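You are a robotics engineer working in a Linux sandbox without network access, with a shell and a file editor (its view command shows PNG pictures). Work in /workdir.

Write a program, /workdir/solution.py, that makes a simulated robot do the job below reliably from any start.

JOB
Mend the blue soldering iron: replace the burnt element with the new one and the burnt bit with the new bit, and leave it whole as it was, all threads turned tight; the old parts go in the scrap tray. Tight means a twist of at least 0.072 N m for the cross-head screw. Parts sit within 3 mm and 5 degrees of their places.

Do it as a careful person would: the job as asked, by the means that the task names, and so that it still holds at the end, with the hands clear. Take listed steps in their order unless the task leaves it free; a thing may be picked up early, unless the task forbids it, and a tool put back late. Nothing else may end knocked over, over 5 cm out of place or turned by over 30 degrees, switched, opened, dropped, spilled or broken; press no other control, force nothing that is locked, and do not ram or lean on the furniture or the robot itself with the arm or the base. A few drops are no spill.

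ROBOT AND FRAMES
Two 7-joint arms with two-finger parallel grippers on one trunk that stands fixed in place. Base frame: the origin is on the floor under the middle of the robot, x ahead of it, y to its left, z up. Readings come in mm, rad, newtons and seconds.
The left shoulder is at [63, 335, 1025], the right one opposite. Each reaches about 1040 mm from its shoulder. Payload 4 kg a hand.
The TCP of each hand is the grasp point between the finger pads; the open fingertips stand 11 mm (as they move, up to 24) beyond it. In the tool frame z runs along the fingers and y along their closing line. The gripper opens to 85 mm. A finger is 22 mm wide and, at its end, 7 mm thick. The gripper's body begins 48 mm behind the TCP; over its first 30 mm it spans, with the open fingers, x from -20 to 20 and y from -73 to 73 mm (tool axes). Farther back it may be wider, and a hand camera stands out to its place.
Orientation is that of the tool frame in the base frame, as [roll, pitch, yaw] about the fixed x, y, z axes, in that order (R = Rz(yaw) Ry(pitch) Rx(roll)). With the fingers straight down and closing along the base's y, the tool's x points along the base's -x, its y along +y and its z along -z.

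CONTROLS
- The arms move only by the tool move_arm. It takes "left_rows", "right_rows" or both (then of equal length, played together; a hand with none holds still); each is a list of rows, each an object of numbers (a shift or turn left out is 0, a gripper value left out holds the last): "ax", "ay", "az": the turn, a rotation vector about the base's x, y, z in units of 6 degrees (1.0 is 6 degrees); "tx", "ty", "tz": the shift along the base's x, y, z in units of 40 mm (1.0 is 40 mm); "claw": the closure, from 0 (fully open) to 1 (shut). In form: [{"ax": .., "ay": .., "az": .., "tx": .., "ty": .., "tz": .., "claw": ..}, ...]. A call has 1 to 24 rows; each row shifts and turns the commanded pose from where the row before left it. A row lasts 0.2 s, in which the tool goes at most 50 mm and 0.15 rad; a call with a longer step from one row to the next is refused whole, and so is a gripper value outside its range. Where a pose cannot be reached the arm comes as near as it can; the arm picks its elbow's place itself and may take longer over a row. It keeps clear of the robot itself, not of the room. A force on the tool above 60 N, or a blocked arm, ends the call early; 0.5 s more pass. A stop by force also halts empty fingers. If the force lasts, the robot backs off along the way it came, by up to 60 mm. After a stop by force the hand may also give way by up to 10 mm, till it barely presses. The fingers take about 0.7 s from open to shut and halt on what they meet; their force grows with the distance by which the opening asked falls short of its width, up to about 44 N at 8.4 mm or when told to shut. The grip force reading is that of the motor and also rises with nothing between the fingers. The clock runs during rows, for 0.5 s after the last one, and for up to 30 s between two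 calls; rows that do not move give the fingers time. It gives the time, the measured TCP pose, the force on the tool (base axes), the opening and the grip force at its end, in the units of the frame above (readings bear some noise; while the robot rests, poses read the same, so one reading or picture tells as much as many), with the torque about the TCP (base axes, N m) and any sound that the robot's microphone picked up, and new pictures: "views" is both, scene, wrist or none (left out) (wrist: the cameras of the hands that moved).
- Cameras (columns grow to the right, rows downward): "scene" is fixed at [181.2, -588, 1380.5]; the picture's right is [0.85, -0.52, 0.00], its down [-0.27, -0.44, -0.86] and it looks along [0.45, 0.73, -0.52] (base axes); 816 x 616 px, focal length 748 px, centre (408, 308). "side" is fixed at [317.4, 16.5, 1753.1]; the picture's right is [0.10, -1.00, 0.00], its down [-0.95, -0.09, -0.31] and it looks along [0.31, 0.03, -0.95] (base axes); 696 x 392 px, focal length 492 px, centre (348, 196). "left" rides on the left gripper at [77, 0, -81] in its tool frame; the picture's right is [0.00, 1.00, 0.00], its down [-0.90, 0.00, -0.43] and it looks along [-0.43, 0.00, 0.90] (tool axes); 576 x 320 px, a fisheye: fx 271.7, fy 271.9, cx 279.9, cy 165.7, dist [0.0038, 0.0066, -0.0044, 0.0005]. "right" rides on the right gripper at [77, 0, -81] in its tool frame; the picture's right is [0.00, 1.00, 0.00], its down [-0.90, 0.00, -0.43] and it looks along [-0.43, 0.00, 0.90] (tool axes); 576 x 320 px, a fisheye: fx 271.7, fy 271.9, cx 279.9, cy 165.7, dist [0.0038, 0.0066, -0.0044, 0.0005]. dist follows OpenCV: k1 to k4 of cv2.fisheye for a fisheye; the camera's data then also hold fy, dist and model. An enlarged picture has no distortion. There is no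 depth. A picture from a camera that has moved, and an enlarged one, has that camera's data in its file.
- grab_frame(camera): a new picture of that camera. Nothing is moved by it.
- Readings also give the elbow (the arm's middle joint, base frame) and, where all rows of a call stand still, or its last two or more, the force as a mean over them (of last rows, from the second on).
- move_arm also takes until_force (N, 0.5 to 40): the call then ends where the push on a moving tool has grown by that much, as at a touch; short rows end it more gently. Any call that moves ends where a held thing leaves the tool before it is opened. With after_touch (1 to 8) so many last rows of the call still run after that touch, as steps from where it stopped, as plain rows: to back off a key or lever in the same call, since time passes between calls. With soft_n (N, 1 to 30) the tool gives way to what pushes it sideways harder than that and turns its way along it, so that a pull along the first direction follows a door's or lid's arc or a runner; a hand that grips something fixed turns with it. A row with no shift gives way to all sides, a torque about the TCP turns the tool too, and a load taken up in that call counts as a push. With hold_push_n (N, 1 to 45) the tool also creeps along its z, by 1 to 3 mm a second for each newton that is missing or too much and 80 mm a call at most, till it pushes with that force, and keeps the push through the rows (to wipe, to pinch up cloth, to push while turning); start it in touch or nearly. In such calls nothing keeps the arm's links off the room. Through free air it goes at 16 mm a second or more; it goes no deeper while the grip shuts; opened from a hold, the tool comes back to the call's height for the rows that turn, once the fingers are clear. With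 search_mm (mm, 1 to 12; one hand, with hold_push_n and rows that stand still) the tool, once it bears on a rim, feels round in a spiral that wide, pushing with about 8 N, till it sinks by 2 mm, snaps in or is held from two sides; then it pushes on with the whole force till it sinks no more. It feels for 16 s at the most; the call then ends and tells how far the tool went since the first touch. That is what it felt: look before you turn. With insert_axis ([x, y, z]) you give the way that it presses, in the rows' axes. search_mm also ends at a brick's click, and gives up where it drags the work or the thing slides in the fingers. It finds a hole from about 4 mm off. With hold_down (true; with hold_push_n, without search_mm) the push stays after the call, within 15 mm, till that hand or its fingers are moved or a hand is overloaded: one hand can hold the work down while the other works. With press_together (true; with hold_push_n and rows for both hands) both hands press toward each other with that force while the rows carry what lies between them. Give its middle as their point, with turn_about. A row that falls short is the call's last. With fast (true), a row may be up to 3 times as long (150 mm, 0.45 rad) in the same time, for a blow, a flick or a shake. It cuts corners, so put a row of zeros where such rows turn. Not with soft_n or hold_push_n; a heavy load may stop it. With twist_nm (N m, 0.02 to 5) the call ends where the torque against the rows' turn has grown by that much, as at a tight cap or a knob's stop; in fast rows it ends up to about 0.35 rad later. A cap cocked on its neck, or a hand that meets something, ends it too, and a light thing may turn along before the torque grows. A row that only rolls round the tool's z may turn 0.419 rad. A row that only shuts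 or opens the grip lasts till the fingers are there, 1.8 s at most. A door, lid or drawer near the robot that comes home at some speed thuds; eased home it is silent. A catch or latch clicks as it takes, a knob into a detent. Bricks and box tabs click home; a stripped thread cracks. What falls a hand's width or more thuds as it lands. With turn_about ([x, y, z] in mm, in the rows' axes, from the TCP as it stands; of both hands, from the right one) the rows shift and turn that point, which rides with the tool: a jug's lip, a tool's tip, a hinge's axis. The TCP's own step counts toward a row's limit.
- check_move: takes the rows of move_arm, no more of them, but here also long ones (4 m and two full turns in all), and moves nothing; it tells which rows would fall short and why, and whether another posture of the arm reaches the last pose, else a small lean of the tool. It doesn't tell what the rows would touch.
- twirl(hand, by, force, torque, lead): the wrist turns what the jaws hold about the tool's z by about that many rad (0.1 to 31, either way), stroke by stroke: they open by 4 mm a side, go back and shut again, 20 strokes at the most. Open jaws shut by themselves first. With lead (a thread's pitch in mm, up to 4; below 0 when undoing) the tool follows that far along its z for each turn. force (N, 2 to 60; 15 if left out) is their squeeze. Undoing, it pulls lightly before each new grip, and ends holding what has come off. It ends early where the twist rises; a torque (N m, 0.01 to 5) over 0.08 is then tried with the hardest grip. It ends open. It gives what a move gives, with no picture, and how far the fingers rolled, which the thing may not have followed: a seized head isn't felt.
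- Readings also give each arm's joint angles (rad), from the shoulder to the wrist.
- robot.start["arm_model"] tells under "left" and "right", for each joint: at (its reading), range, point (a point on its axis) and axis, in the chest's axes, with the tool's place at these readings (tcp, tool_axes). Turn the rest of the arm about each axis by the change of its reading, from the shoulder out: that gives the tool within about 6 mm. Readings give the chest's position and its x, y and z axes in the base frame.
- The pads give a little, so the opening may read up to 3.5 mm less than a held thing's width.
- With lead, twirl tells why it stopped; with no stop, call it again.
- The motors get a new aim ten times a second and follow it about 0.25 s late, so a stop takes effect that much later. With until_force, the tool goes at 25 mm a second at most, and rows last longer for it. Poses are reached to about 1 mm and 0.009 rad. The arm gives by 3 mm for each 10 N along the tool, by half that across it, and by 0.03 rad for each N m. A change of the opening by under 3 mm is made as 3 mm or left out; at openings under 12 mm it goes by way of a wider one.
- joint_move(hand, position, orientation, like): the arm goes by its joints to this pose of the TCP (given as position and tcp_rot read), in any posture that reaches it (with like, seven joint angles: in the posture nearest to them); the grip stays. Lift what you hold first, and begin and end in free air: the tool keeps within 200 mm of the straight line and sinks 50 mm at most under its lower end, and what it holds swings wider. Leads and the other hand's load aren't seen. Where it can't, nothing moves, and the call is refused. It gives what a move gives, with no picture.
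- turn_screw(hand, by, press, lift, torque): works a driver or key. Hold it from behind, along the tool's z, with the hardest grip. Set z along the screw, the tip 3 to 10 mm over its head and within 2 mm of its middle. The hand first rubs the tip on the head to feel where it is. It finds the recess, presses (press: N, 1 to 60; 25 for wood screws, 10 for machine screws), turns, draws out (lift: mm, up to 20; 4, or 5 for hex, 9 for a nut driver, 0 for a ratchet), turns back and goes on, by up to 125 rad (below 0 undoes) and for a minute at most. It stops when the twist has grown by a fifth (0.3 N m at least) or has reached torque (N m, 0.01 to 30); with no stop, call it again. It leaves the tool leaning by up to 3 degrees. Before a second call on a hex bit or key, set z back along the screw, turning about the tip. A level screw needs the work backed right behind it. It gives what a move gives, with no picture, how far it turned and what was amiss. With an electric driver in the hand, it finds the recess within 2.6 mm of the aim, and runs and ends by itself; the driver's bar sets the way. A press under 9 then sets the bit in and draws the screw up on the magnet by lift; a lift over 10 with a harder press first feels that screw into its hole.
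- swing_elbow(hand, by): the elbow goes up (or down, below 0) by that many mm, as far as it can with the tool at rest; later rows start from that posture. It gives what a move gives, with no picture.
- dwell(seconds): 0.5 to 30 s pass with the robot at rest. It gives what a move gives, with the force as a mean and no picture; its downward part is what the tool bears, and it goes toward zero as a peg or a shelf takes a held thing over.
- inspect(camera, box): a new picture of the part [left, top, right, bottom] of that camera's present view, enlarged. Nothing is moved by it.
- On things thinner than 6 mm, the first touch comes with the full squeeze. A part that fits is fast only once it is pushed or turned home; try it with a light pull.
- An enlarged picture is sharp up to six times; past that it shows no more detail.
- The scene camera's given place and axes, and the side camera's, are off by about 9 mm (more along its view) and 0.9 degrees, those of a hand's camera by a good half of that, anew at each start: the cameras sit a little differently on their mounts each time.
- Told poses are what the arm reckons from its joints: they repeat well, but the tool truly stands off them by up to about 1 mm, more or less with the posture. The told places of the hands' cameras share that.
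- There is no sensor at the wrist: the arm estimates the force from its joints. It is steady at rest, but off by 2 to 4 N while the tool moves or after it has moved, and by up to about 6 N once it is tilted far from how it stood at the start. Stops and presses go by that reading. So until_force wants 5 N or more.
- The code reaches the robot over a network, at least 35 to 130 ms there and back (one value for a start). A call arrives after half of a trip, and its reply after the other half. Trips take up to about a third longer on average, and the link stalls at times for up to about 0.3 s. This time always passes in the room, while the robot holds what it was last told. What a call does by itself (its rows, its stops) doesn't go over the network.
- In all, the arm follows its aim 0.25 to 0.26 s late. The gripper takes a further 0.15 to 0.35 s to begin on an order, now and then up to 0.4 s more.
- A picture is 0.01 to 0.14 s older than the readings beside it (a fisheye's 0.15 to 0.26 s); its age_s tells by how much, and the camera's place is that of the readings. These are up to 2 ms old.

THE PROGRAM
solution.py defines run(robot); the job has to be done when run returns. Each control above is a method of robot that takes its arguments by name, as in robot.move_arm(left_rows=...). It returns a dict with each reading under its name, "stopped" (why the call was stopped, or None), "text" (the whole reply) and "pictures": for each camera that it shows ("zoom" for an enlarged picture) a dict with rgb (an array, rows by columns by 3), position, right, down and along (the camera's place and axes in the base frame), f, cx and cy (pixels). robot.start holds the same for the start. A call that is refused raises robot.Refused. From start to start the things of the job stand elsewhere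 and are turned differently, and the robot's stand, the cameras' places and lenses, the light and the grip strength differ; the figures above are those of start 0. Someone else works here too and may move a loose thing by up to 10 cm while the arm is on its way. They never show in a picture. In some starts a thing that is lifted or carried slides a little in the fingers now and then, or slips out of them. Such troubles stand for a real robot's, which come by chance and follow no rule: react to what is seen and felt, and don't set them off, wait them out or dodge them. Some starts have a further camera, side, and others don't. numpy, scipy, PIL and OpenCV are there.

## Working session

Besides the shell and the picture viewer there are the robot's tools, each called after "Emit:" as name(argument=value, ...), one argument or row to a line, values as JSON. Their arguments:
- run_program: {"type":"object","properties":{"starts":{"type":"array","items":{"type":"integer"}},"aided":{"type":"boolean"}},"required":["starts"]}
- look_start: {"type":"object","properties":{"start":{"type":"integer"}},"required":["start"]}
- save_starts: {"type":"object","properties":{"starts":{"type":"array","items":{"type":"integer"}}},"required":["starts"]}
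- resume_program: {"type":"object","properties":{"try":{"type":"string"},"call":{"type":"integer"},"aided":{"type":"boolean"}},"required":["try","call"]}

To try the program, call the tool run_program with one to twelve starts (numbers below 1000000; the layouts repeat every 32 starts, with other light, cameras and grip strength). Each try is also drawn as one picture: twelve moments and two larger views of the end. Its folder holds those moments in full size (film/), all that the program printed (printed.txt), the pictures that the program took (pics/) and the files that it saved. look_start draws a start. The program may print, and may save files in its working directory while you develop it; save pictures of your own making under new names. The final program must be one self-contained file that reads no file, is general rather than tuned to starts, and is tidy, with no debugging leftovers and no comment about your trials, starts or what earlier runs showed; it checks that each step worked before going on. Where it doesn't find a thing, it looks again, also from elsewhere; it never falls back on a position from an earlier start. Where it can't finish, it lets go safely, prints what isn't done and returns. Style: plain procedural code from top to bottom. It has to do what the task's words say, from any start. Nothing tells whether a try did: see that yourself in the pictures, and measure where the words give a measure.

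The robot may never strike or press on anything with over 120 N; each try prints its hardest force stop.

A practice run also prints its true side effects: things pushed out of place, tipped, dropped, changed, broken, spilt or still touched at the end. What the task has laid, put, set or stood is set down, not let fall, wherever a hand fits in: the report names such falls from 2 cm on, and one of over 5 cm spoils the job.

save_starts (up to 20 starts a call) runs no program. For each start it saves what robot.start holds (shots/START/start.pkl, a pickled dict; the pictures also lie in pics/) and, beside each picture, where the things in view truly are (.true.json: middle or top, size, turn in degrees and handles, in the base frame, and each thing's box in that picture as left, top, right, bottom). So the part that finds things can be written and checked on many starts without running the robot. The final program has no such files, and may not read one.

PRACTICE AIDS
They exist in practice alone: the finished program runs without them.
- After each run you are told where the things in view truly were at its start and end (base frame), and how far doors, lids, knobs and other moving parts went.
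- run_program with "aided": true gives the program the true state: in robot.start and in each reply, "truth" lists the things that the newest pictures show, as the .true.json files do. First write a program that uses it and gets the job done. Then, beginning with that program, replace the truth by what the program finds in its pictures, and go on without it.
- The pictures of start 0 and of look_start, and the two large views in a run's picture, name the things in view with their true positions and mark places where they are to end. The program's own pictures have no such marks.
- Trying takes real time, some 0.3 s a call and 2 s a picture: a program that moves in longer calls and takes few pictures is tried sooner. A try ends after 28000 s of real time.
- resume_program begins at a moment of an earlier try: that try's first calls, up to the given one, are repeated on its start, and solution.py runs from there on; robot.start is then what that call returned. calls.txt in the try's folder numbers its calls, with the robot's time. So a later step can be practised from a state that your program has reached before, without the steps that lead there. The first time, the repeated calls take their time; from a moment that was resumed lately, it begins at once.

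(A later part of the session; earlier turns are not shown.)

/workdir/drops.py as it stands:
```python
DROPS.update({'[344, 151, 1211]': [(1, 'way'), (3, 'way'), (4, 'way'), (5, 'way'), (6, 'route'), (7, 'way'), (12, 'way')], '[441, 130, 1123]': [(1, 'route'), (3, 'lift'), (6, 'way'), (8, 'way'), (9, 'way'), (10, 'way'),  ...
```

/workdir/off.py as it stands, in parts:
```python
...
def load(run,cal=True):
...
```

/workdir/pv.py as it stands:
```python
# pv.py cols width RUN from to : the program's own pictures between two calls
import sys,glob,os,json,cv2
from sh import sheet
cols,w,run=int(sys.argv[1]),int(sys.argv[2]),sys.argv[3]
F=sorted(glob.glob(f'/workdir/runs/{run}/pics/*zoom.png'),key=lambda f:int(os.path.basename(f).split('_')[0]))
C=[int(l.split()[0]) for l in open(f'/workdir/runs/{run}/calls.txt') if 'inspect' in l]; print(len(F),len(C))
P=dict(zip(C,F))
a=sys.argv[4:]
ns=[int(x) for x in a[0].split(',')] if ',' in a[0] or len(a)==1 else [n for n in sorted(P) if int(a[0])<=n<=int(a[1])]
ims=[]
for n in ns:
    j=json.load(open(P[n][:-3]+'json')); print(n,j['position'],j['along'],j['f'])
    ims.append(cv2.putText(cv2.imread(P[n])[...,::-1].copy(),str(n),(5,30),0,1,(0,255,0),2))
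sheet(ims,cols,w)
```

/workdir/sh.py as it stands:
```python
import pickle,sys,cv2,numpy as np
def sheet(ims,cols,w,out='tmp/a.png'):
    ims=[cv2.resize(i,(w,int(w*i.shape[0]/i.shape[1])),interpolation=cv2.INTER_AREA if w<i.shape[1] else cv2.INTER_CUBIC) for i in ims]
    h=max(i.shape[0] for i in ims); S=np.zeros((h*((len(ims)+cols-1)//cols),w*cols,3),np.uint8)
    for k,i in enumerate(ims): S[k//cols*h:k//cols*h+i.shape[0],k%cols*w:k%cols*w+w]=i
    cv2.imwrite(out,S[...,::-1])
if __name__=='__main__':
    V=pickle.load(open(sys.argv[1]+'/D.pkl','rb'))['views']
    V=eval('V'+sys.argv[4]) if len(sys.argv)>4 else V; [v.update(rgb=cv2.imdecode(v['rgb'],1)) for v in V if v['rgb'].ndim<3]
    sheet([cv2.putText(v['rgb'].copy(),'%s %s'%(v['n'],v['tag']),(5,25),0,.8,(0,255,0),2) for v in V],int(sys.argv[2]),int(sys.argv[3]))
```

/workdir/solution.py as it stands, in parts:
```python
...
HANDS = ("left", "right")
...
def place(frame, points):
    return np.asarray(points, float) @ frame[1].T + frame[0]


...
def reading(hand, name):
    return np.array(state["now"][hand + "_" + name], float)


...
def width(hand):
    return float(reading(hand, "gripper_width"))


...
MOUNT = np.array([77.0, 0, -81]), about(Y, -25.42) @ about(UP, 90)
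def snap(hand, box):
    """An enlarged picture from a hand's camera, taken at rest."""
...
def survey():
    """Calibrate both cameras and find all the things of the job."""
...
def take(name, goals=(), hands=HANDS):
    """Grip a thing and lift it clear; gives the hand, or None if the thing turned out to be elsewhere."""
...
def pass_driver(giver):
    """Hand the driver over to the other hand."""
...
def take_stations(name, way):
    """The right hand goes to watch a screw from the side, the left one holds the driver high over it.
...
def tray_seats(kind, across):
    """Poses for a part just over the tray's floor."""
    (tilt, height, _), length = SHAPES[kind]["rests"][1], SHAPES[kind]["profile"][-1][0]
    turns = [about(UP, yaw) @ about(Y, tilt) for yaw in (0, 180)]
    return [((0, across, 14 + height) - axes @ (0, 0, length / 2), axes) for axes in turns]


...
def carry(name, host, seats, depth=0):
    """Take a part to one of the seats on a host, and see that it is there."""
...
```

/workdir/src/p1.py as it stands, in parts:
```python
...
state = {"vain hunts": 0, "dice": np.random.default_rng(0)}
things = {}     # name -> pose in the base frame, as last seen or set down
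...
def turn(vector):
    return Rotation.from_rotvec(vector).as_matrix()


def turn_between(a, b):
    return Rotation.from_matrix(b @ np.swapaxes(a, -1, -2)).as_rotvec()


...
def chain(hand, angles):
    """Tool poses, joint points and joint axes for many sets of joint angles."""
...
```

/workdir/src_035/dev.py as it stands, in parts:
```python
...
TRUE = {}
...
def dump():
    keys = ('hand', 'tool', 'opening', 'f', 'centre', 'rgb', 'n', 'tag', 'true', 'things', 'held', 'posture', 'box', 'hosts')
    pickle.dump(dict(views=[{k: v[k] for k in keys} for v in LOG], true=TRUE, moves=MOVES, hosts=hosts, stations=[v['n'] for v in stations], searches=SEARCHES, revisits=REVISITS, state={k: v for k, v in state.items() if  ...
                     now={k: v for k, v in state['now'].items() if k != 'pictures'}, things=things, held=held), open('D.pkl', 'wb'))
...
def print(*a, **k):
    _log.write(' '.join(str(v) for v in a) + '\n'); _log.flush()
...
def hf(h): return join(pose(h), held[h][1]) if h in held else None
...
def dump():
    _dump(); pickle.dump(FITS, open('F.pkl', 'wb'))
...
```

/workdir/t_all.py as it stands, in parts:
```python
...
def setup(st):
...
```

```bash
cd /workdir && for r in runs/03[0-4]*; do echo "$r"; grep -A40 "take_stations" $r/log.txt | awk '/take_stations/{f=1} f&&/watch/{print; f=0}' | sed 's/  */ /g' | cut -c1-100; done | head -120; python pv.py 14 112 035_start1001 760 1250 | head -1
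```

```text
runs/030_start11
 watch -> 0.20 tip [ -4.84 0.77 161.71] grip [-0.56 -0.11 0.77]
 watch -> 0.60 tip [ -4.62 0.59 161.91] grip [-1.1 -0.21 0.95]
 watch -> 0.10 tip [ -3.04 0.26 162.46] grip [-0.51 -0.37 1.48]
runs/030_start30
 watch -> 0.10 tip [ 6.29 0.96 162.05] grip [0.78 0.25 1.14]
 watch -> 0.19 tip [ 1.5 0.6 161.96] grip [-0.27 0.03 0.97]
 watch -> 0.20 tip [ -0.46 0.06 162.25] grip [-0.4 -0.01 1.25]
runs/030_start38
 watch -> 0.10 tip [ 8.62 0.29 163.99] grip [0.77 0.25 3.18]
 watch -> 0.20 tip [ -1.55 -1.03 162.63] grip [ 0.14 -0.14 1.64]
 watch -> 0.50 tip [ -1.76 -0.45 163.95] grip [-0.42 0.01 2.96]
 watch -> 4.70 tip [ -1.28 0.16 163.92] grip [-0.65 -0.21 2.92]
 watch -> 4.60 tip [ -0.56 0.93 162.39] grip [-1.83 0.09 1.4 ]
 watch -> 5.10 tip [ 1.62 0. 161.65] grip [-1.45 -0.33 0.68]
runs/030_start48
 watch -> 0.19 tip [ -2.37 -0.36 162.02] grip [-1.24 -0.22 1.02]
 watch -> -0.20 tip [ -2.91 0.03 162.87] grip [-1.47 -0.12 1.87]
 watch -> 0.30 tip [ -5.51 0.18 162.08] grip [-0.89 -0.11 1.14]
 watch -> 4.80 tip [ -3.74 -0.65 164.09] grip [-0.89 -0.31 3.12]
 watch -> 4.90 tip [ -0.38 0.5 160.3 ] grip [-0.6 0.09 -0.7 ]
 watch -> 1.30 tip [ 4.48 -1.02 163.82] grip [ 0.56 -0.37 2.87]
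 watch -> 5.00 tip [ 1.43 0.45 160.52] grip [-1.75 0.21 -0.44]
runs/031_start21
 watch -> 0.20 tip [ 7.15 0.54 163.95] grip [ 0.79 -0.57 3.08]
 watch -> -0.20 tip [ -2.65 0.34 163.71] grip [-0.52 -0.5 2.73]
 watch -> 0.30 tip [ -1.36 0.3 162.25] grip [-0.21 -0.61 1.25]
runs/031_start28
 watch -> 0.10 tip [ -5.78 -0.5 160.98] grip [-0.49 -0.76 0.06]
 watch -> 0.00 tip [ -5.91 0.53 158.45] grip [-0.18 -0.34 -2.44]
 watch -> 0.50 tip [ 0.47 0.08 158.52] grip [ 0.04 -0.54 -2.47]
runs/031_start4
 watch -> 0.20 tip [ -3.84 -0.76 161.48] grip [-0.77 -0.3 0.51]
 watch -> 0.40 tip [ -1.72 -0.65 161.17] grip [-1.27 -0.24 0.17]
 watch -> 0.20 tip [ -1.82 -0.65 162.55] grip [-1.77 -0.24 1.55]
runs/031_start9
 watch -> 0.19 tip [ 5.75 -0.33 161.36] grip [-0.33 -0.74 0.48]
 watch -> 0.50 tip [ 0.98 0.57 163.17] grip [-1.22 -0.2 2.18]
 watch -> 0.20 tip [ -8.82 0.16 163.82] grip [-2.72 -0.32 2.94]
runs/032_start13
 watch -> 0.19 tip [ -0.69 -0.04 161.53] grip [-0.71 0.04 0.53]
 watch -> 0.30 tip [ -1.91 0.75 162.35] grip [-0.95 0.16 1.35]
 watch -> 0.50 tip [ -3.32 0.17 160.67] grip [ 0.64 -0.08 -0.28]
runs/032_start18
 watch -> 0.09 tip [ -1.68 -0.2 160.46] grip [-0.91 -0.5 -0.54]
 watch -> 0.30 tip [ -1.43 0.47 162.34] grip [-2.03 -0.34 1.34]
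 watch -> 0.20 tip [ -4.35 0.94 164. ] grip [-2.48 -0.25 3.01]
runs/032_start26
 watch -> 0.09 tip [ 9.08 0.26 161.92] grip [ 1.59 -0.08 1.09]
 watch -> 0.20 tip [ 2.87 1.31 162.37] grip [-0.26 0.32 1.4 ]
 watch -> 0.50 tip [ -3.47 0.96 158.06] grip [-3.8 0.07 -2.94]
runs/032_start7
 watch -> 0.30 tip [ -3.26 0.95 162.54] grip [-0.06 0.53 1.57]
 watch -> 0.20 tip [ -2.3 0.32 161.88] grip [-0.93 0.32 0.89]
 watch -> 0.30 tip [ -1.34 -0.28 162.67] grip [-0.56 -0.61 1.68]
runs/033_start13
 watch -> 0.09 tip [ -2.81 0.7 162.02] grip [-0.63 0.33 1.03]
 watch -> 4.90 tip [ -1.04 0.48 161.46] grip [-0.34 -0.2 0.46]
 watch -> 0.60 tip [ -1.71 -0.13 161.54] grip [-1.18 -0.29 0.54]
 watch(name, seen[0])
 watch(name, seen[0])
 watch(name, seen[0])
runs/033_start18
 watch -> 0.09 tip [ -0.78 -0.96 162.73] grip [-0.73 -0.46 1.73]
 watch -> 0.40 tip [ -1.56 0.49 163.87] grip [-1.21 0.21 2.87]
 watch -> 0.30 tip [ -2.59 0.66 165.57] grip [-2.31 0.31 4.58]
runs/033_start26
 watch -> -0.11 tip [ 11. -0.1 163.23] grip [ 2.99 -0. 2.43]
 watch -> 0.60 tip [ 7.73 0.16 163.91] grip [1.37 0.13 3.04]
 watch -> 0.30 tip [ -1.8 -0.14 158.92] grip [-2.28 -0.13 -2.07]
runs/033_start7
 watch -> 0.09 tip [ 6.27 0.65 164.54] grip [ 0.08 -0.04 3.67]
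 watch -> 0.60 tip [ -2.15 0.48 163.56] grip [-0.59 0.04 2.57]
 watch -> 0.20 tip [ -5.02 -0.18 165.8 ] grip [-1.91 -0.21 4.83]
runs/034_start16
runs/034_start27
 watch -> 0.09 tip [ -3.87 -0.11 162.44] grip [-0.78 -0.13 1.47]
 watch -> 0.70 tip [ -3.08 0.13 162.6 ] grip [-0.67 0.01 1.62]
 watch -> 0.20 tip [ -2.04 -0.07 163.83] grip [-0.5 -0.08 2.83]
 watch -> 4.79 tip [ 7.22 -1.06 163.64] grip [ 0.52 -0.24 2.78]
 watch -> 5.11 tip [ 4.1 0.02 161.7 ] grip [2.57 0.05 0.71]
 watch -> 5.20 tip [ 0.34 -0.57 161.52] grip [ 2.47 -0.32 0.54]
runs/034_start3
 watch -> 0.19 tip [ -1.41 -1.2 161.65] grip [-1.11 -0.52 0.66]
 watch -> 0.20 tip [ -6.46 -0.59 158.93] grip [-2.92 -0.49 -2.03]
 watch -> 0.10 tip [ -1.02 -0.73 157.73] grip [-1.3 -0.34 -3.27]
 watch -> 5.09 tip [ -3.82 -0.31 164.58] grip [-1.29 0.06 3.6 ]
 watch -> 4.81 tip [ -5.75 0.07 163.24] grip [-1.21 0.23 2.3 ]
 watch -> 4.80 tip [ -3.76 -0.25 156.91] grip [ 0.02 0.26 -4.05]
runs/034_start5
 watch -> 0.20 tip [ -4.76 0.84 161.23] grip [-1.38 0.06 0.27]
 watch -> -0.10 tip [ -5.39 0.68 161.86] grip [-0.71 -0.21 0.93]
 watch -> 0.40 tip [ -2.94 0.29 161.4 ] grip [-0.31 -0.35 0.42]
 watch(name, seen[0])
 watch -> 4.70 tip [ -5.78 -0.55 163.74] grip [-1.47 -0.17 2.8 ]
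 watch -> 4.80 tip [ -6.83 -0.49 163.95] grip [-0.69 -0.18 3.07]
 watch -> 4.79 tip [ -8.6 -0.06 162.76] grip [-1.4 -0.08 1.92]
249 249
```

View /workdir/tmp/a.png

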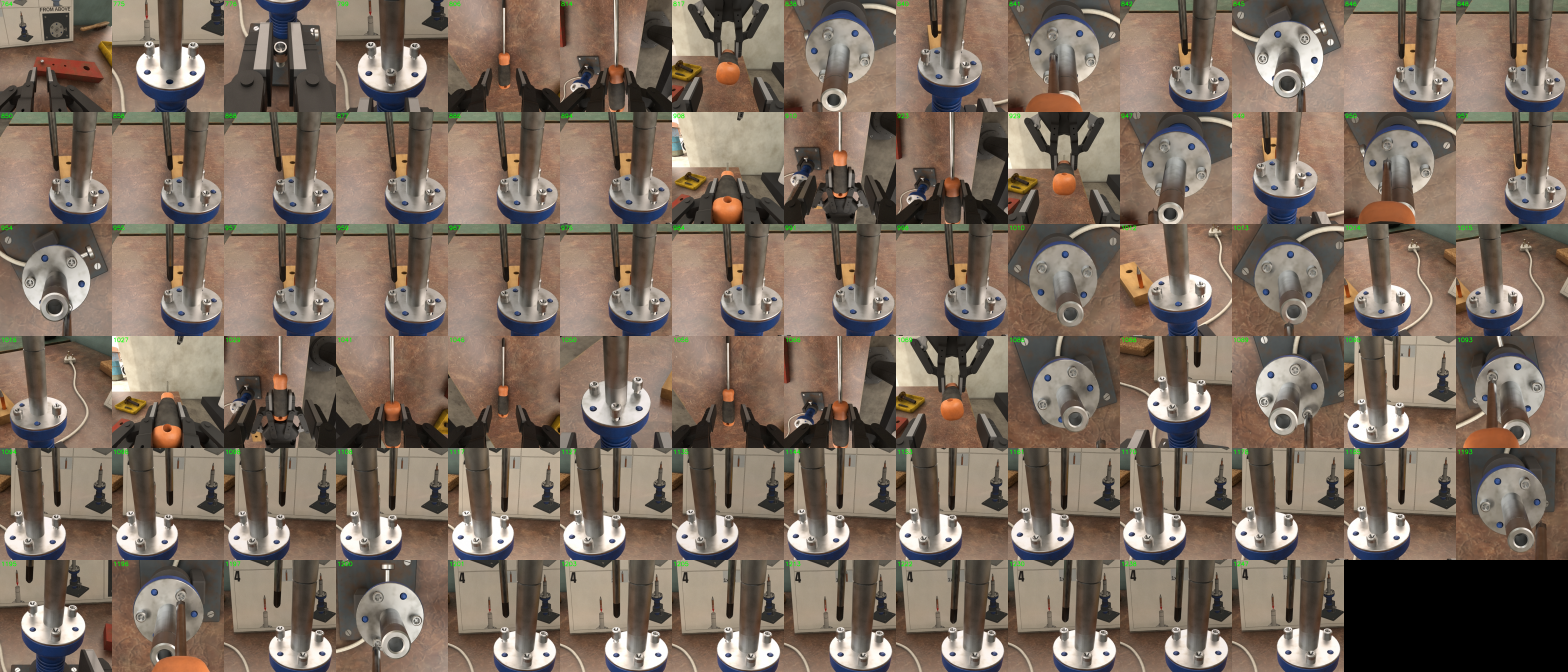

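```bash
cd /workdir && python pv.py 4 390 035_start1001 894,997,1010,1012,1013,1014,1027,1029,1089,1091,1092,1093; awk '$1>=995 && $1<1030' runs/035_start1001/calls.txt | awk '{printf "%s %s %s | ", $1,$2,substr($4,1,1)} END{print ""}'; python pv.py 14 112 035_start1001 1230 1427 >/dev/null; cp tmp/a.png tmp/b.png;  python pv.py 4 390 035_start1001 894,997,1010,1012,1013,1014,1027,1029,1089,1091,1092,1093 > /dev/null
```

```text
249 249
894 [554.2, -85.0, 998.3] [-0.0011, 0.7937, -0.6083] 1001.7
995 1955.8 m | 996 1956.6 m | 997 1957.9 m | 998 1958.3 i | 999 1961.1 m | 1000 1964.4 j | 1001 1967.6 j | 1002 1970.6 j | 1003 1972.9 j | 1004 1975.2 j | 1005 1977.4 j | 1006 1979.6 j | 1007 1982.4 j | 1008 1985.0 j | 1009 1986.5 j | 1010 1986.8 i | 1011 1989.3 m | 1012 1989.6 i | 1013 1990.3 i | 1014 1991.0 i | 1015 1991.7 i | 1016 1992.5 i | 1017 1996.2 j | 1018 1999.4 j | 1019 2002.6 j | 1020 2003.3 m | 1021 2005.6 j | 1022 2008.8 j | 1023 2012.3 j | 1024 2016.2 j | 1025 2019.7 j | 1026 2021.3 j | 1027 2021.6 i | 1028 2029.6 j | 1029 2030.0 i | Traceback (most recent call last):
  File "/workdir/pv.py", line 12, in <module>
    j=json.load(open(P[n][:-3]+'json')); print(n,j['position'],j['along'],j['f'])
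                     ~^^^
KeyError: 997
Traceback (most recent call last):
  File "/workdir/pv.py", line 12, in <module>
    j=json.load(open(P[n][:-3]+'json')); print(n,j['position'],j['along'],j['f'])
                     ~^^^
KeyError: 997
```

```bash
cd /workdir && python pv.py 4 390 035_start1001 894,998,1010,1012,1013,1014,1027,1029,1089,1091,1092,1093
```

```text
249 249
894 [554.2, -85.0, 998.3] [-0.0011, 0.7937, -0.6083] 1001.7
998 [553.3, -85.1, 995.5] [0.0013, 0.7944, -0.6074] 1009.1
1010 [505.1, 137.8, 1219.3] [0.3653, -0.4198, -0.8308] 1964.5
1012 [508.2, -82.9, 995.2] [0.4033, 0.6851, -0.6066] 1094.7
1013 [516.6, 130.7, 1202.3] [0.3199, -0.3924, -0.8624] 1870.7
1014 [508.2, -82.9, 995.2] [0.4033, 0.6851, -0.6066] 978.3
1027 [449.8, 66.8, 1038.2] [0.0013, -0.887, -0.462] 373.4
1029 [451.1, -131.4, 1129.9] [-0.0014, 0.4228, -0.9062] 516.0
1089 [605.0, 126.2, 1154.0] [-0.1086, -0.4183, -0.9019] 1603.8Traceback (most recent call last):
  File "/workdir/pv.py", line 12, in <module>
    j=json.load(open(P[n][:-3]+'json')); print(n,j['position'],j['along'],j['f'])
                     ~^^^
KeyError: 1091
```

```bash
cd /workdir && python pv.py 4 390 035_start1001 990 1095
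```

```text
249 249
991 [553.3, -85.1, 995.5] [0.0012, 0.7944, -0.6074] 1009.1
998 [553.3, -85.1, 995.5] [0.0013, 0.7944, -0.6074] 1009.1
1010 [505.1, 137.8, 1219.3] [0.3653, -0.4198, -0.8308] 1964.5
1012 [508.2, -82.9, 995.2] [0.4033, 0.6851, -0.6066] 1094.7
1013 [516.6, 130.7, 1202.3] [0.3199, -0.3924, -0.8624] 1870.7
1014 [508.2, -82.9, 995.2] [0.4033, 0.6851, -0.6066] 978.3
1015 [508.2, -82.9, 995.2] [0.4033, 0.6851, -0.6066] 978.3
1016 [508.2, -82.9, 995.2] [0.4033, 0.6851, -0.6066] 978.3
1027 [449.8, 66.8, 1038.2] [0.0013, -0.887, -0.462] 373.4
1029 [451.1, -131.4, 1129.9] [-0.0014, 0.4228, -0.9062] 516.0
1041 [494.5, -26.8, 949.3] [-0.1141, -0.4785, -0.8706] 373.4
1046 [495.9, -19.4, 930.1] [-0.1177, -0.4828, -0.8678] 371.9
1050 [650.3, -60.7, 1016.4] [-0.3725, 0.6493, -0.6632] 1191.4
1056 [492.3, -28.2, 902.4] [-0.1094, -0.4423, -0.8901] 373.4
1066 [449.2, -136.8, 1051.1] [0.0032, 0.4635, -0.8861] 373.4
1069 [450.0, 136.7, 1051.8] [-0.0036, -0.8509, -0.5253] 530.4
1086 [571.5, 145.2, 1225.9] [0.0131, -0.4778, -0.8783] 1948.7
1088 [432.7, 26.2, 997.2] [0.7814, 0.1354, -0.6091] 1018.5
1089 [605.0, 126.2, 1154.0] [-0.1086, -0.4183, -0.9019] 1603.8
1090 [432.7, 26.2, 997.2] [0.7814, 0.1354, -0.6091] 987.8
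1093 [566.7, -19.4, 1150.7] [0.1121, 0.4196, -0.9008] 1686.1
1094 [432.7, 26.2, 997.2] [0.7814, 0.1354, -0.6091] 987.8
```

View /workdir/tmp/a.png

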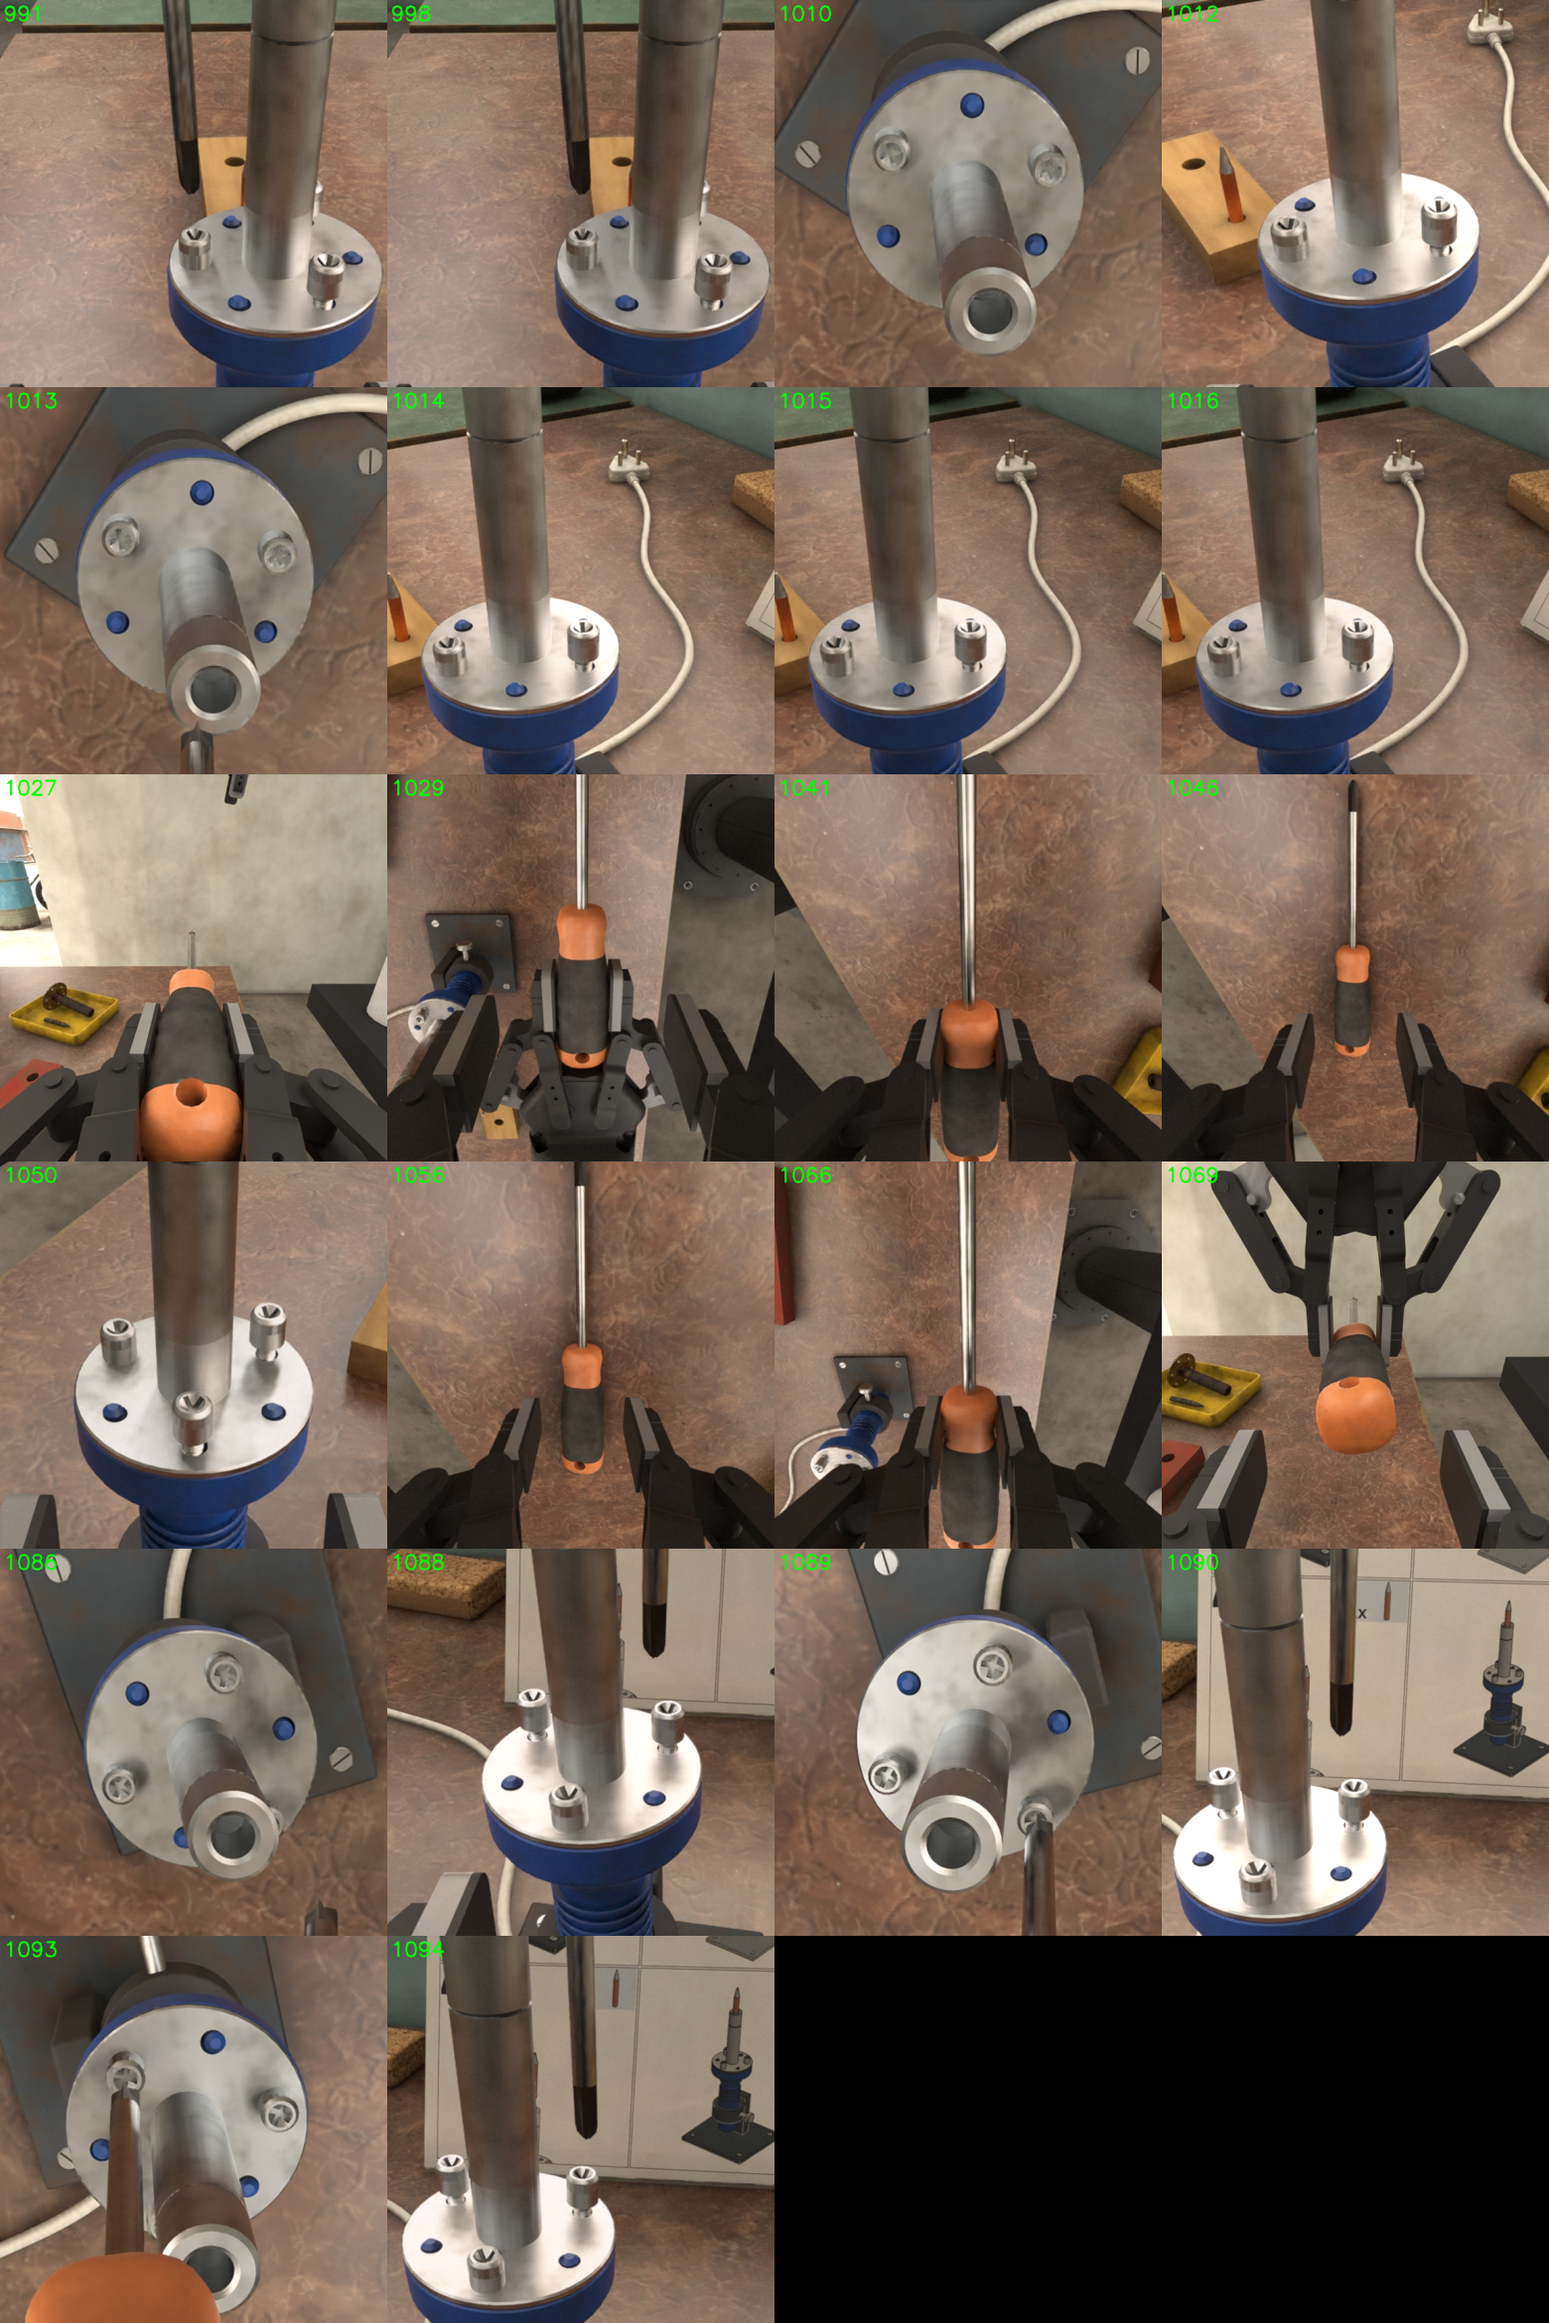

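```bash
cd /workdir && cat > t_drv2.py <<'E'
exec(open('/workdir/t_drv.py').read().split("if __name__")[0])
setup(1002)
print(np.array(state['arms']['left']['range']).T)
Q=np.array([[-0.48,0.76,-0.77,2.09,-1.57,0.87,2.77],[0.03,0.65,-0.14,1.44,-0.91,1.42,0.78],[0.62,0.37,0.61,1.59,-1.,1.25,-0.5],[1.07,0.8,1.38,0.72,-0.62,1.9,-2.99],[1.04,0.69,1.34,0.93,-0.84,1.7,-2.79]])
for a,b in zip(Q,Q[1:]):
    at,fa,_,_=chain('left',np.linspace(a,b,9)); print()
    for p,R in zip(at,fa): print(p, p+161*R[:,2]-things['iron'][0], R[:,2], R[:,0])
E
python t_drv2.py; ls runs | tr '\n' ' '; ls runs/026*; head -c 1500 runs/026*/printed.txt
```

```text
[[-3.05 -2.2  -3.05  0.03 -3.05 -2.04 -3.05]
 [ 3.05  2.2   3.05  2.53  3.05  2.04  3.05]]

[ 476.65    7.91 1043.92] [-123.64 -169.52  138.98] [ 0.15 -0.98 -0.14] [-0.   -0.14  0.99]
[ 486.09    2.81 1047.6 ] [-121.93 -175.56  142.17] [ 0.11 -0.98 -0.15] [ 0.13 -0.13  0.98]
[ 492.02   -1.07 1049.72] [-125.04 -179.73  141.59] [ 0.05 -0.99 -0.16] [ 0.27 -0.14  0.95]
[ 495.11   -3.31 1050.26] [-131.85 -181.25  137.11] [-0.01 -0.98 -0.19] [ 0.4  -0.18  0.9 ]
[ 496.13   -3.47 1049.39] [-141.08 -179.32  128.89] [-0.08 -0.97 -0.24] [ 0.52 -0.24  0.82]
[ 495.88   -1.15 1047.46] [-151.37 -173.21  117.46] [-0.14 -0.94 -0.3 ] [ 0.63 -0.32  0.71]
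[ 495.13    3.95 1045.02] [-161.37 -162.35  103.64] [-0.2  -0.91 -0.37] [ 0.73 -0.39  0.57]
[ 494.58   12.01 1042.8 ] [-169.86 -146.37   88.58] [-0.24 -0.86 -0.45] [ 0.8  -0.44  0.4 ]
[ 494.78   23.03 1041.67] [-175.82 -125.22   73.69] [-0.28 -0.8  -0.53] [ 0.86 -0.46  0.22]

[ 494.78   23.03 1041.67] [-175.82 -125.22   73.69] [-0.28 -0.8  -0.53] [ 0.86 -0.46  0.22]
[ 496.42   21.39 1037.13] [-168.6  -123.08   61.18] [-0.25 -0.77 -0.58] [ 0.92 -0.37  0.1 ]
[ 498.87   21.13 1035.76] [-159.7  -119.72   52.82] [-0.21 -0.75 -0.63] [ 0.97 -0.26 -0.01]
[ 502.     22.03 1037.54] [-149.35 -115.45   48.65] [-0.16 -0.73 -0.66] [ 0.99 -0.13 -0.1 ]
[ 505.63   23.95 1042.34] [-137.82 -110.52   48.63] [-0.11 -0.71 -0.69] [ 0.98  0.01 -0.17]
[ 509.58   26.79 1049.97] [-125.45 -105.09   52.63] [-0.06 -0.69 -0.72] [ 0.96  0.16 -0.24]
[ 513.65   30.51 1060.18] [-112.55  -99.26   60.41] [-0.01 -0.68 -0.73] [ 0.91  0.3  -0.29]
[ 517.68   35.14 1072.64] [-99.46 -93.01  71.64] [ 0.05 -0.67 -0.74] [ 0.83  0.44 -0.34]
[ 521.52   40.74 1087.  ] [-86.46 -86.29  85.93] [ 0.11 -0.66 -0.74] [ 0.73  0.56 -0.39]

[ 521.52   40.74 1087.  ] [-86.46 -86.29  85.93] [ 0.11 -0.66 -0.74] [ 0.73  0.56 -0.39]
[ 534.82   46.72 1087.43] [-76.23 -70.41  77.79] [ 0.09 -0.6  -0.79] [ 0.54  0.7  -0.47]
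[ 545.25   52.86 1088.57] [-68.12 -51.7   70.06] [ 0.07 -0.53 -0.85] [ 0.32  0.82 -0.48]
[ 552.85   58.59 1091.34] [-61.8  -30.71  64.38] [ 0.06 -0.43 -0.9 ] [ 0.07  0.9  -0.43]
[ 557.59   63.23 1096.52] [-57.04  -8.25  62.33] [ 0.06 -0.32 -0.95] [-0.18  0.93 -0.33]
[ 559.31   66.04 1104.69] [-53.73  14.59  65.24] [ 0.07 -0.2  -0.98] [-0.43  0.88 -0.21]
[ 557.75   66.19 1116.11] [-51.98  36.47  74.13] [ 0.09 -0.06 -0.99] [-0.65  0.75 -0.11]
[ 552.47   62.89 1130.71] [-52.15  55.87  89.53] [ 0.13  0.08 -0.99] [-0.83  0.56 -0.06]
[ 542.9    55.46 1148.01] [-54.91  71.28 111.41] [ 0.17  0.22 -0.96] [-0.94  0.32 -0.09]

[ 542.9    55.46 1148.01] [-54.91  71.28 111.41] [ 0.17  0.22 -0.96] [-0.94  0.32 -0.09]
[ 546.12   53.47 1146.84] [-51.25  62.25 108.86] [ 0.17  0.18 -0.97] [-0.94  0.34 -0.1 ]
[ 549.3    51.32 1146.04] [-47.53  52.98 107.01] [ 0.18  0.13 -0.98] [-0.93  0.35 -0.12]
[ 552.44   49.04 1145.63] [-43.72  43.55 105.9 ] [ 0.18  0.09 -0.98] [-0.92  0.37 -0.13]
[ 555.58   46.66 1145.62] [-39.82  34.   105.53] [ 0.18  0.05 -0.98] [-0.91  0.38 -0.15]
[ 558.71   44.24 1146.02] [-35.8   24.41 105.93] [ 0.19  0.   -0.98] [-0.9   0.39 -0.17]
[ 561.85   41.79 1146.84] [-31.64  14.83 107.1 ] [ 0.2  -0.04 -0.98] [-0.9  0.4 -0.2]
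[ 565.01   39.38 1148.07] [-27.33   5.34 109.04] [ 0.2  -0.09 -0.98] [-0.89  0.4  -0.22]
[ 568.2    37.02 1149.72] [-22.86  -3.99 111.75] [ 0.21 -0.13 -0.97] [-0.88  0.41 -0.25]
002_start1 004_start0 005_start0 006_start0 007_start0 008_start0 009_start0 010_start1 010_start17 010_start20 010_start27 010_start5 010_start8 011_start0 012_start0 013_start0 014_start0 015_start0 016_start0 017_start0 017_start1 017_start2 017_start3 018_start0 019_start0 020_start0 020_start1 020_start20 020_start7 021_start0 021_start1 021_start2 021_start3 022_start0 022_start1 022_start2 022_start3 023_start0 023_start1 023_start2 023_start3 024_start2 025_start0 025_start1 025_start3 025_start5 026_start3 027_start0 027_start1 027_start3 027_start5 028_start0 028_start1 028_start2 028_start5 029_start0 029_start17 029_start27 029_start6 030_start11 030_start30 030_start38 030_start48 031_start21 031_start28 031_start4 031_start9 032_start13 032_start18 032_start26 032_start7 033_start13 033_start18 033_start26 033_start7 034_start16 034_start27 034_start3 034_start5 035_start1001 035_start1002 035_start1003 035_start1004 calls.txt
film
film.png
pics
printed.txt
solution.py
 right [ 0.02 -0.09  0.35  1.71 -0.03  1.34  0.33] ok [-0.06 -0.08  0.28  1.71 -0.04  1.35  0.34] None
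 right [-0.2  0.1  0.   1.9  0.8  0.3  0. ] ok [-0.17  0.1   0.04  1.9   0.77  0.3   0.02] None
A right [-0.29  0.61 -0.4   2.13  1.17 -0.96 -0.3 ] ok [-0.29  0.61 -0.4   2.13  1.17 -0.96 -0.3 ] None
L left [ 0.3   0.72 -0.74  0.65  0.7   1.64  2.53] ok [ 0.3   0.73 -0.75  0.64  0.71  1.65  2.53] None
f1.00 right [ 0.02  0.94 -0.52  2.11  0.44 -1.37  0.22] REFUSED it found no way there; nothing moved
f0.75 right [-0.06  0.86 -0.49  2.11  0.62 -1.27  0.09] ok [-0.05  0.85 -0.48  2.12  0.62 -1.27  0.08] None
A right [-0.29  0.61 -0.4   2.13  1.17 -0.96 -0.3 ] ok [-0.28  0.61 -0.4   2.13  1.16 -0.96 -0.29] None
L0 left [ 1.    0.07 -0.04  1.25  0.    1.81  2.58] ok [ 0.95  0.08 -0.1   1.25  0.01  1.81  2.58] None
B free right [ 0.02  0.94 -0.52  2.11  0.44 -1.37  0.22] REFUSED it found no way there; nothing moved
C free right [ 0.29  1.02 -0.73  2.06 -0.24 -1.65  0.44] ok [ 0.31  1.   -0.69  2.06 -0.25 -1.64  0.41] None
B free right [ 0.02  0.94 -0.52  2.11  0.44 -1.37  0.22] ok [ 0.02  0.94 -0.52  2.11  0.44 -1.37  0.22] None
Lf0.25 left [ 0.82  0.24 -0.21  1.1   0.18  1.77  2.57] ok [ 0.81  0.24 -0.23  1.1   0.18  1.77  2.56] None
Lf0.50 left [ 0.65  0.4  -0.39  0.95  0.35  1.73  2.56] ok [ 0.64  0.41 -0.4   0.94  0.35  1.74  2.56] None
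Lf0.75 left [ 0.47  0.56 -0.57  0.8   0.53  1.68  2.54] ok [ 0.47  0.56 -0.56  0.8   0.52  1.68  2.55] None
Lf1.00 left [ 0.3   0.72 -0.74  0
```

```bash
cd /workdir && cat >> t_drv2.py <<'E'
print('slerp')
for a,b in zip(Q[1:],Q[2:]):
    at,fa,_,_=chain('left',np.array([a,b])); print()
    w=turn_between(fa[0],fa[1])
    for s in np.linspace(0,1,9):
        p=at[0]+s*(at[1]-at[0]); R=turn(s*w)@fa[0]; print(p+161*R[:,2]-things['iron'][0], R[:,0])
print('unsynchronised')
a,b=Q[2],Q[3]
for t in np.linspace(0,1,11):
    q=a+np.clip(b-a,-t,t); at,fa,_,_=chain('left',q[None]); print(at[0]+161*fa[0][:,2]-things['iron'][0])
E
python t_drv2.py | sed -n '/slerp/,$p'; python - <<'E'
import pickle,glob,numpy as np
# durations of joint moves against their joint steps
rows=[]
for f in sorted(glob.glob('/workdir/runs/034*/D.pkl')):
    M=pickle.load(open(f,'rb'))['moves']
    for a,b in zip(M,M[1:]):
        if b[1]=='joint_move' and a[1]=='joint_move' and b[0]==a[0]+1:
            for h in ('left','right'):
                d=np.abs(np.array(b[3][h+'_joint angles'])-a[3][h+'_joint angles'])
                if d.max()>0.05: rows.append((b[2]-a[2],d[:6].max(),d[6]))
R=np.array(rows); m=R[:,1:].max(1)
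for lo in np.arange(0,4,.25):
    s=(m>=lo)&(m<lo+.25)
    if s.any(): print(lo,s.sum(),np.percentile(R[s,0],[5,25,50,75,95]).round(1))
E
```

```text
slerp

[-175.82 -125.22   73.69] [ 0.86 -0.46  0.22]
[-162.9  -124.87   77.62] [ 0.93 -0.35  0.13]
[-150.01 -123.16   80.67] [ 0.97 -0.22  0.04]
[-137.4  -120.09   82.93] [ 0.99 -0.09 -0.05]
[-125.31 -115.68   84.48] [ 0.99  0.04 -0.14]
[-113.98 -109.99   85.42] [ 0.96  0.18 -0.22]
[-103.61 -103.11   85.88] [ 0.91  0.31 -0.29]
[-94.39 -95.16  86.01] [ 0.83  0.44 -0.35]
[-86.46 -86.29  85.93] [ 0.73  0.56 -0.39]

[-86.46 -86.29  85.93] [ 0.73  0.56 -0.39]
[-65.34 -73.19  88.15] [ 0.54  0.73 -0.41]
[-47.99 -55.65  89.88] [ 0.32  0.86 -0.41]
[-35.43 -34.75  91.51] [ 0.06  0.92 -0.38]
[-28.35 -11.82  93.46] [-0.19  0.92 -0.35]
[-27.04  11.71  96.12] [-0.44  0.85 -0.29]
[-31.42  34.33  99.84] [-0.65  0.72 -0.23]
[-40.99  54.61 104.88] [-0.83  0.54 -0.16]
[-54.91  71.28 111.41] [-0.94  0.32 -0.09]

[-54.91  71.28 111.41] [-0.94  0.32 -0.09]
[-50.42  62.01 110.42] [-0.94  0.33 -0.11]
[-46.06  52.67 109.71] [-0.93  0.35 -0.13]
[-41.84  43.27 109.3 ] [-0.92  0.36 -0.15]
[-37.76  33.84 109.2 ] [-0.91  0.37 -0.17]
[-33.82  24.38 109.39] [-0.91  0.38 -0.19]
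[-30.02  14.91 109.88] [-0.9   0.39 -0.21]
[-26.37   5.45 110.66] [-0.89  0.4  -0.23]
[-22.86  -3.99 111.75] [-0.88  0.41 -0.25]
unsynchronised
[-86.46 -86.29  85.93]
[-110.68  -68.03   33.81]
[-133.17  -37.73   -9.74]
[-151.11    1.47  -39.51]
[-163.8    34.96  -51.7 ]
[-159.6    39.01  -24.52]
[-145.15   59.14   16.75]
[-114.28   77.84   57.03]
[-72.39  84.48  94.35]
[-54.94  71.2  111.39]
[-54.93  71.21 111.39]
0.0 100 [0.9 1.1 1.2 1.3 1.6]
0.25 234 [1.5 1.7 1.8 2.1 2.7]
0.5 497 [2.2 2.4 2.5 2.8 3. ]
0.75 499 [2.9 3.  3.2 3.4 3.6]
1.0 103 [3.6 3.8 4.  4.2 4.4]
1.25 34 [4.4 4.6 4.7 4.9 5. ]
1.5 14 [5.1 5.3 5.4 5.5 5.8]
1.75 4 [6.1 6.2 6.3 6.4 6.6]
2.0 1 [6.9 6.9 6.9 6.9 6.9]
2.25 6 [7.4 7.4 7.6 7.6 7.8]
2.5 2 [8.  8.  8.  8.1 8.1]
```

```bash
cd /workdir && cat mk.sh && cat > exp1.py <<'E'
def record_bench(): state["first places"] = dict(things)
_js2 = joint_step
def joint_step(hand, angles):
    r = _js2(hand, angles)
    if 'left' in held and state.get('spy'):
        print('STEP', hand, state['calls'], reading(hand, 'joint angles'), 'asked', angles, 'F', reading('left', 'wrist_force'), 'w', width('left'), [(t['centre'], t['tilt'], t['yaw']) for t in TRUE.get('cross screwdriver', [])])
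        if hand == 'left':
            snap('left', (200, 110, 360, 270)); snap('right', (120, 0, 440, 320))
            print('   believed', place(hf('left'), (0, 0, 102)), [(t['centre'], t['tilt'], t['yaw']) for t in TRUE.get('cross screwdriver', [])])
    return r
def run(robot):
    state.update(robot=robot, now=robot.start, arms=robot.start['arm_model'], bench=745.0, mounts=dict.fromkeys(HANDS, MOUNT), calls=0, tag='survey')
    try:
        survey(); state['tag'] = '1'
        carry("old bit", "tray", tray_seats("bit", -30)); state['tag'] = '2'
        take('driver', hands=['right']); pass_driver('right')
        snap('left', (200, 110, 360, 270))
        state['spy'] = True
        take_stations('first screw', -1)
    except Exception:
        import traceback; print(traceback.format_exc())
    dump()
E
echo > drops.py; ./mk.sh 99; cat exp1.py >> solution.py
```

```text
#!/bin/bash
# usage: mk.sh LAST "SKIP" "RESUME"
cd /workdir
cat src/p[1-9].py src/dev.py > solution.py
cat drops.py >> solution.py; echo "LAST=${1:-99}; SKIP=[${2}]; RESUME=${3:-None}" >> solution.py
python -c "import ast;ast.parse(open('/workdir/solution.py').read())" && wc -l solution.py
1974 solution.py
```

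Emit:
run_program(
  starts=[1002,2],
  aided=true,
)

```text
start 1002: the program ran to its end; ended at 225 s after 93 calls; force stops 0; side effects: bay screwdriver is still touched; picture: runs/037_start1002/film.png
truly, at the start (base frame, mm): new element middle [544.0, 255.0, 789.0], turned -95.0 degrees; new bit middle [669.0, 166.0, 777.0], turned -53.0 degrees; cross-head screw middle [636.0, 39.0, 882.0], turned -90.0 degrees; cross-head screw middle [603.0, 20.0, 882.0], turned -90.0 degrees; burnt element middle [625.0, 20.0, 918.0], turned -90.0 degrees; burnt bit middle [625.0, 20.0, 977.0], turned -90.0 degrees; iron scrap top [650.0, -343.0, 744.0], turned -108.0 degrees
truly, at the end (base frame, mm): new element middle [544.0, 255.0, 789.0], turned -95.0 degrees; new bit middle [669.0, 166.0, 777.0], turned -53.0 degrees; cross-head screw middle [636.0, 1.0, 882.0], turned -90.0 degrees; cross-head screw middle [636.0, 39.0, 882.0], turned -90.0 degrees; cross-head screw middle [603.0, 20.0, 882.0], turned -90.0 degrees; burnt element middle [625.0, 20.0, 918.0], turned -90.0 degrees; burnt bit middle [660.0, -315.0, 748.0], turned -108.0 degrees; iron scrap top [651.0, -342.0, 744.0], turned -108.0 degrees; cross screwdriver middle [588.0, 41.0, 1088.0], turned -58.0 degrees; screw block middle [714.0, -121.0, 751.0], turned -52.0 degrees; spares block middle [642.0, 201.0, 751.0], turned -53.0 degrees; scrap tray middle [651.0, -342.0, 752.0], turned -108.0 degrees; leaflet middle [947.0, -63.0, 873.0], turned -87.0 degrees; white mains cord middle [792.0, 192.0, 745.0]

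start 2: the program ran to its end; ended at 231 s after 97 calls; force stops 0; side effects: bay screwdriver is still touched; picture: runs/037_start2/film.png
truly, at the start (base frame, mm): new element middle [527.0, 131.0, 789.0], turned 70.0 degrees; new bit middle [604.0, 243.0, 777.0], turned -119.0 degrees; cross-head screw middle [636.0, 1.0, 882.0], turned -90.0 degrees; cross-head screw middle [603.0, 20.0, 882.0], turned -90.0 degrees; burnt element middle [625.0, 20.0, 918.0], turned -90.0 degrees; burnt bit middle [625.0, 20.0, 977.0], turned -90.0 degrees; iron scrap top [693.0, -386.0, 744.0], turned -103.0 degrees; cross screwdriver middle [516.0, -214.0, 755.0], turned 99.0 degrees
truly, at the end (base frame, mm): new element middle [527.0, 131.0, 789.0], turned 70.0 degrees; new bit middle [604.0, 243.0, 777.0], turned -119.0 degrees; cross-head screw middle [636.0, 1.0, 882.0], turned -90.0 degrees; cross-head screw middle [636.0, 39.0, 882.0], turned -90.0 degrees; cross-head screw middle [603.0, 20.0, 882.0], turned -90.0 degrees; burnt element middle [625.0, 20.0, 918.0], turned -90.0 degrees; burnt bit middle [689.0, -416.0, 748.0], turned 79.0 degrees; iron scrap top [693.0, -387.0, 744.0], turned -102.0 degrees; cross screwdriver middle [592.0, 28.0, 1094.0], turned -31.0 degrees; screw block middle [739.0, -175.0, 751.0], turned -89.0 degrees; leaflet middle [960.0, -37.0, 873.0], turned -94.0 degrees; white mains cord middle [792.0, 192.0, 745.0]; scrap tray middle [693.0, -387.0, 752.0], turned -102.0 degrees; spares block middle [626.0, 282.0, 751.0], turned -119.0 degrees
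```

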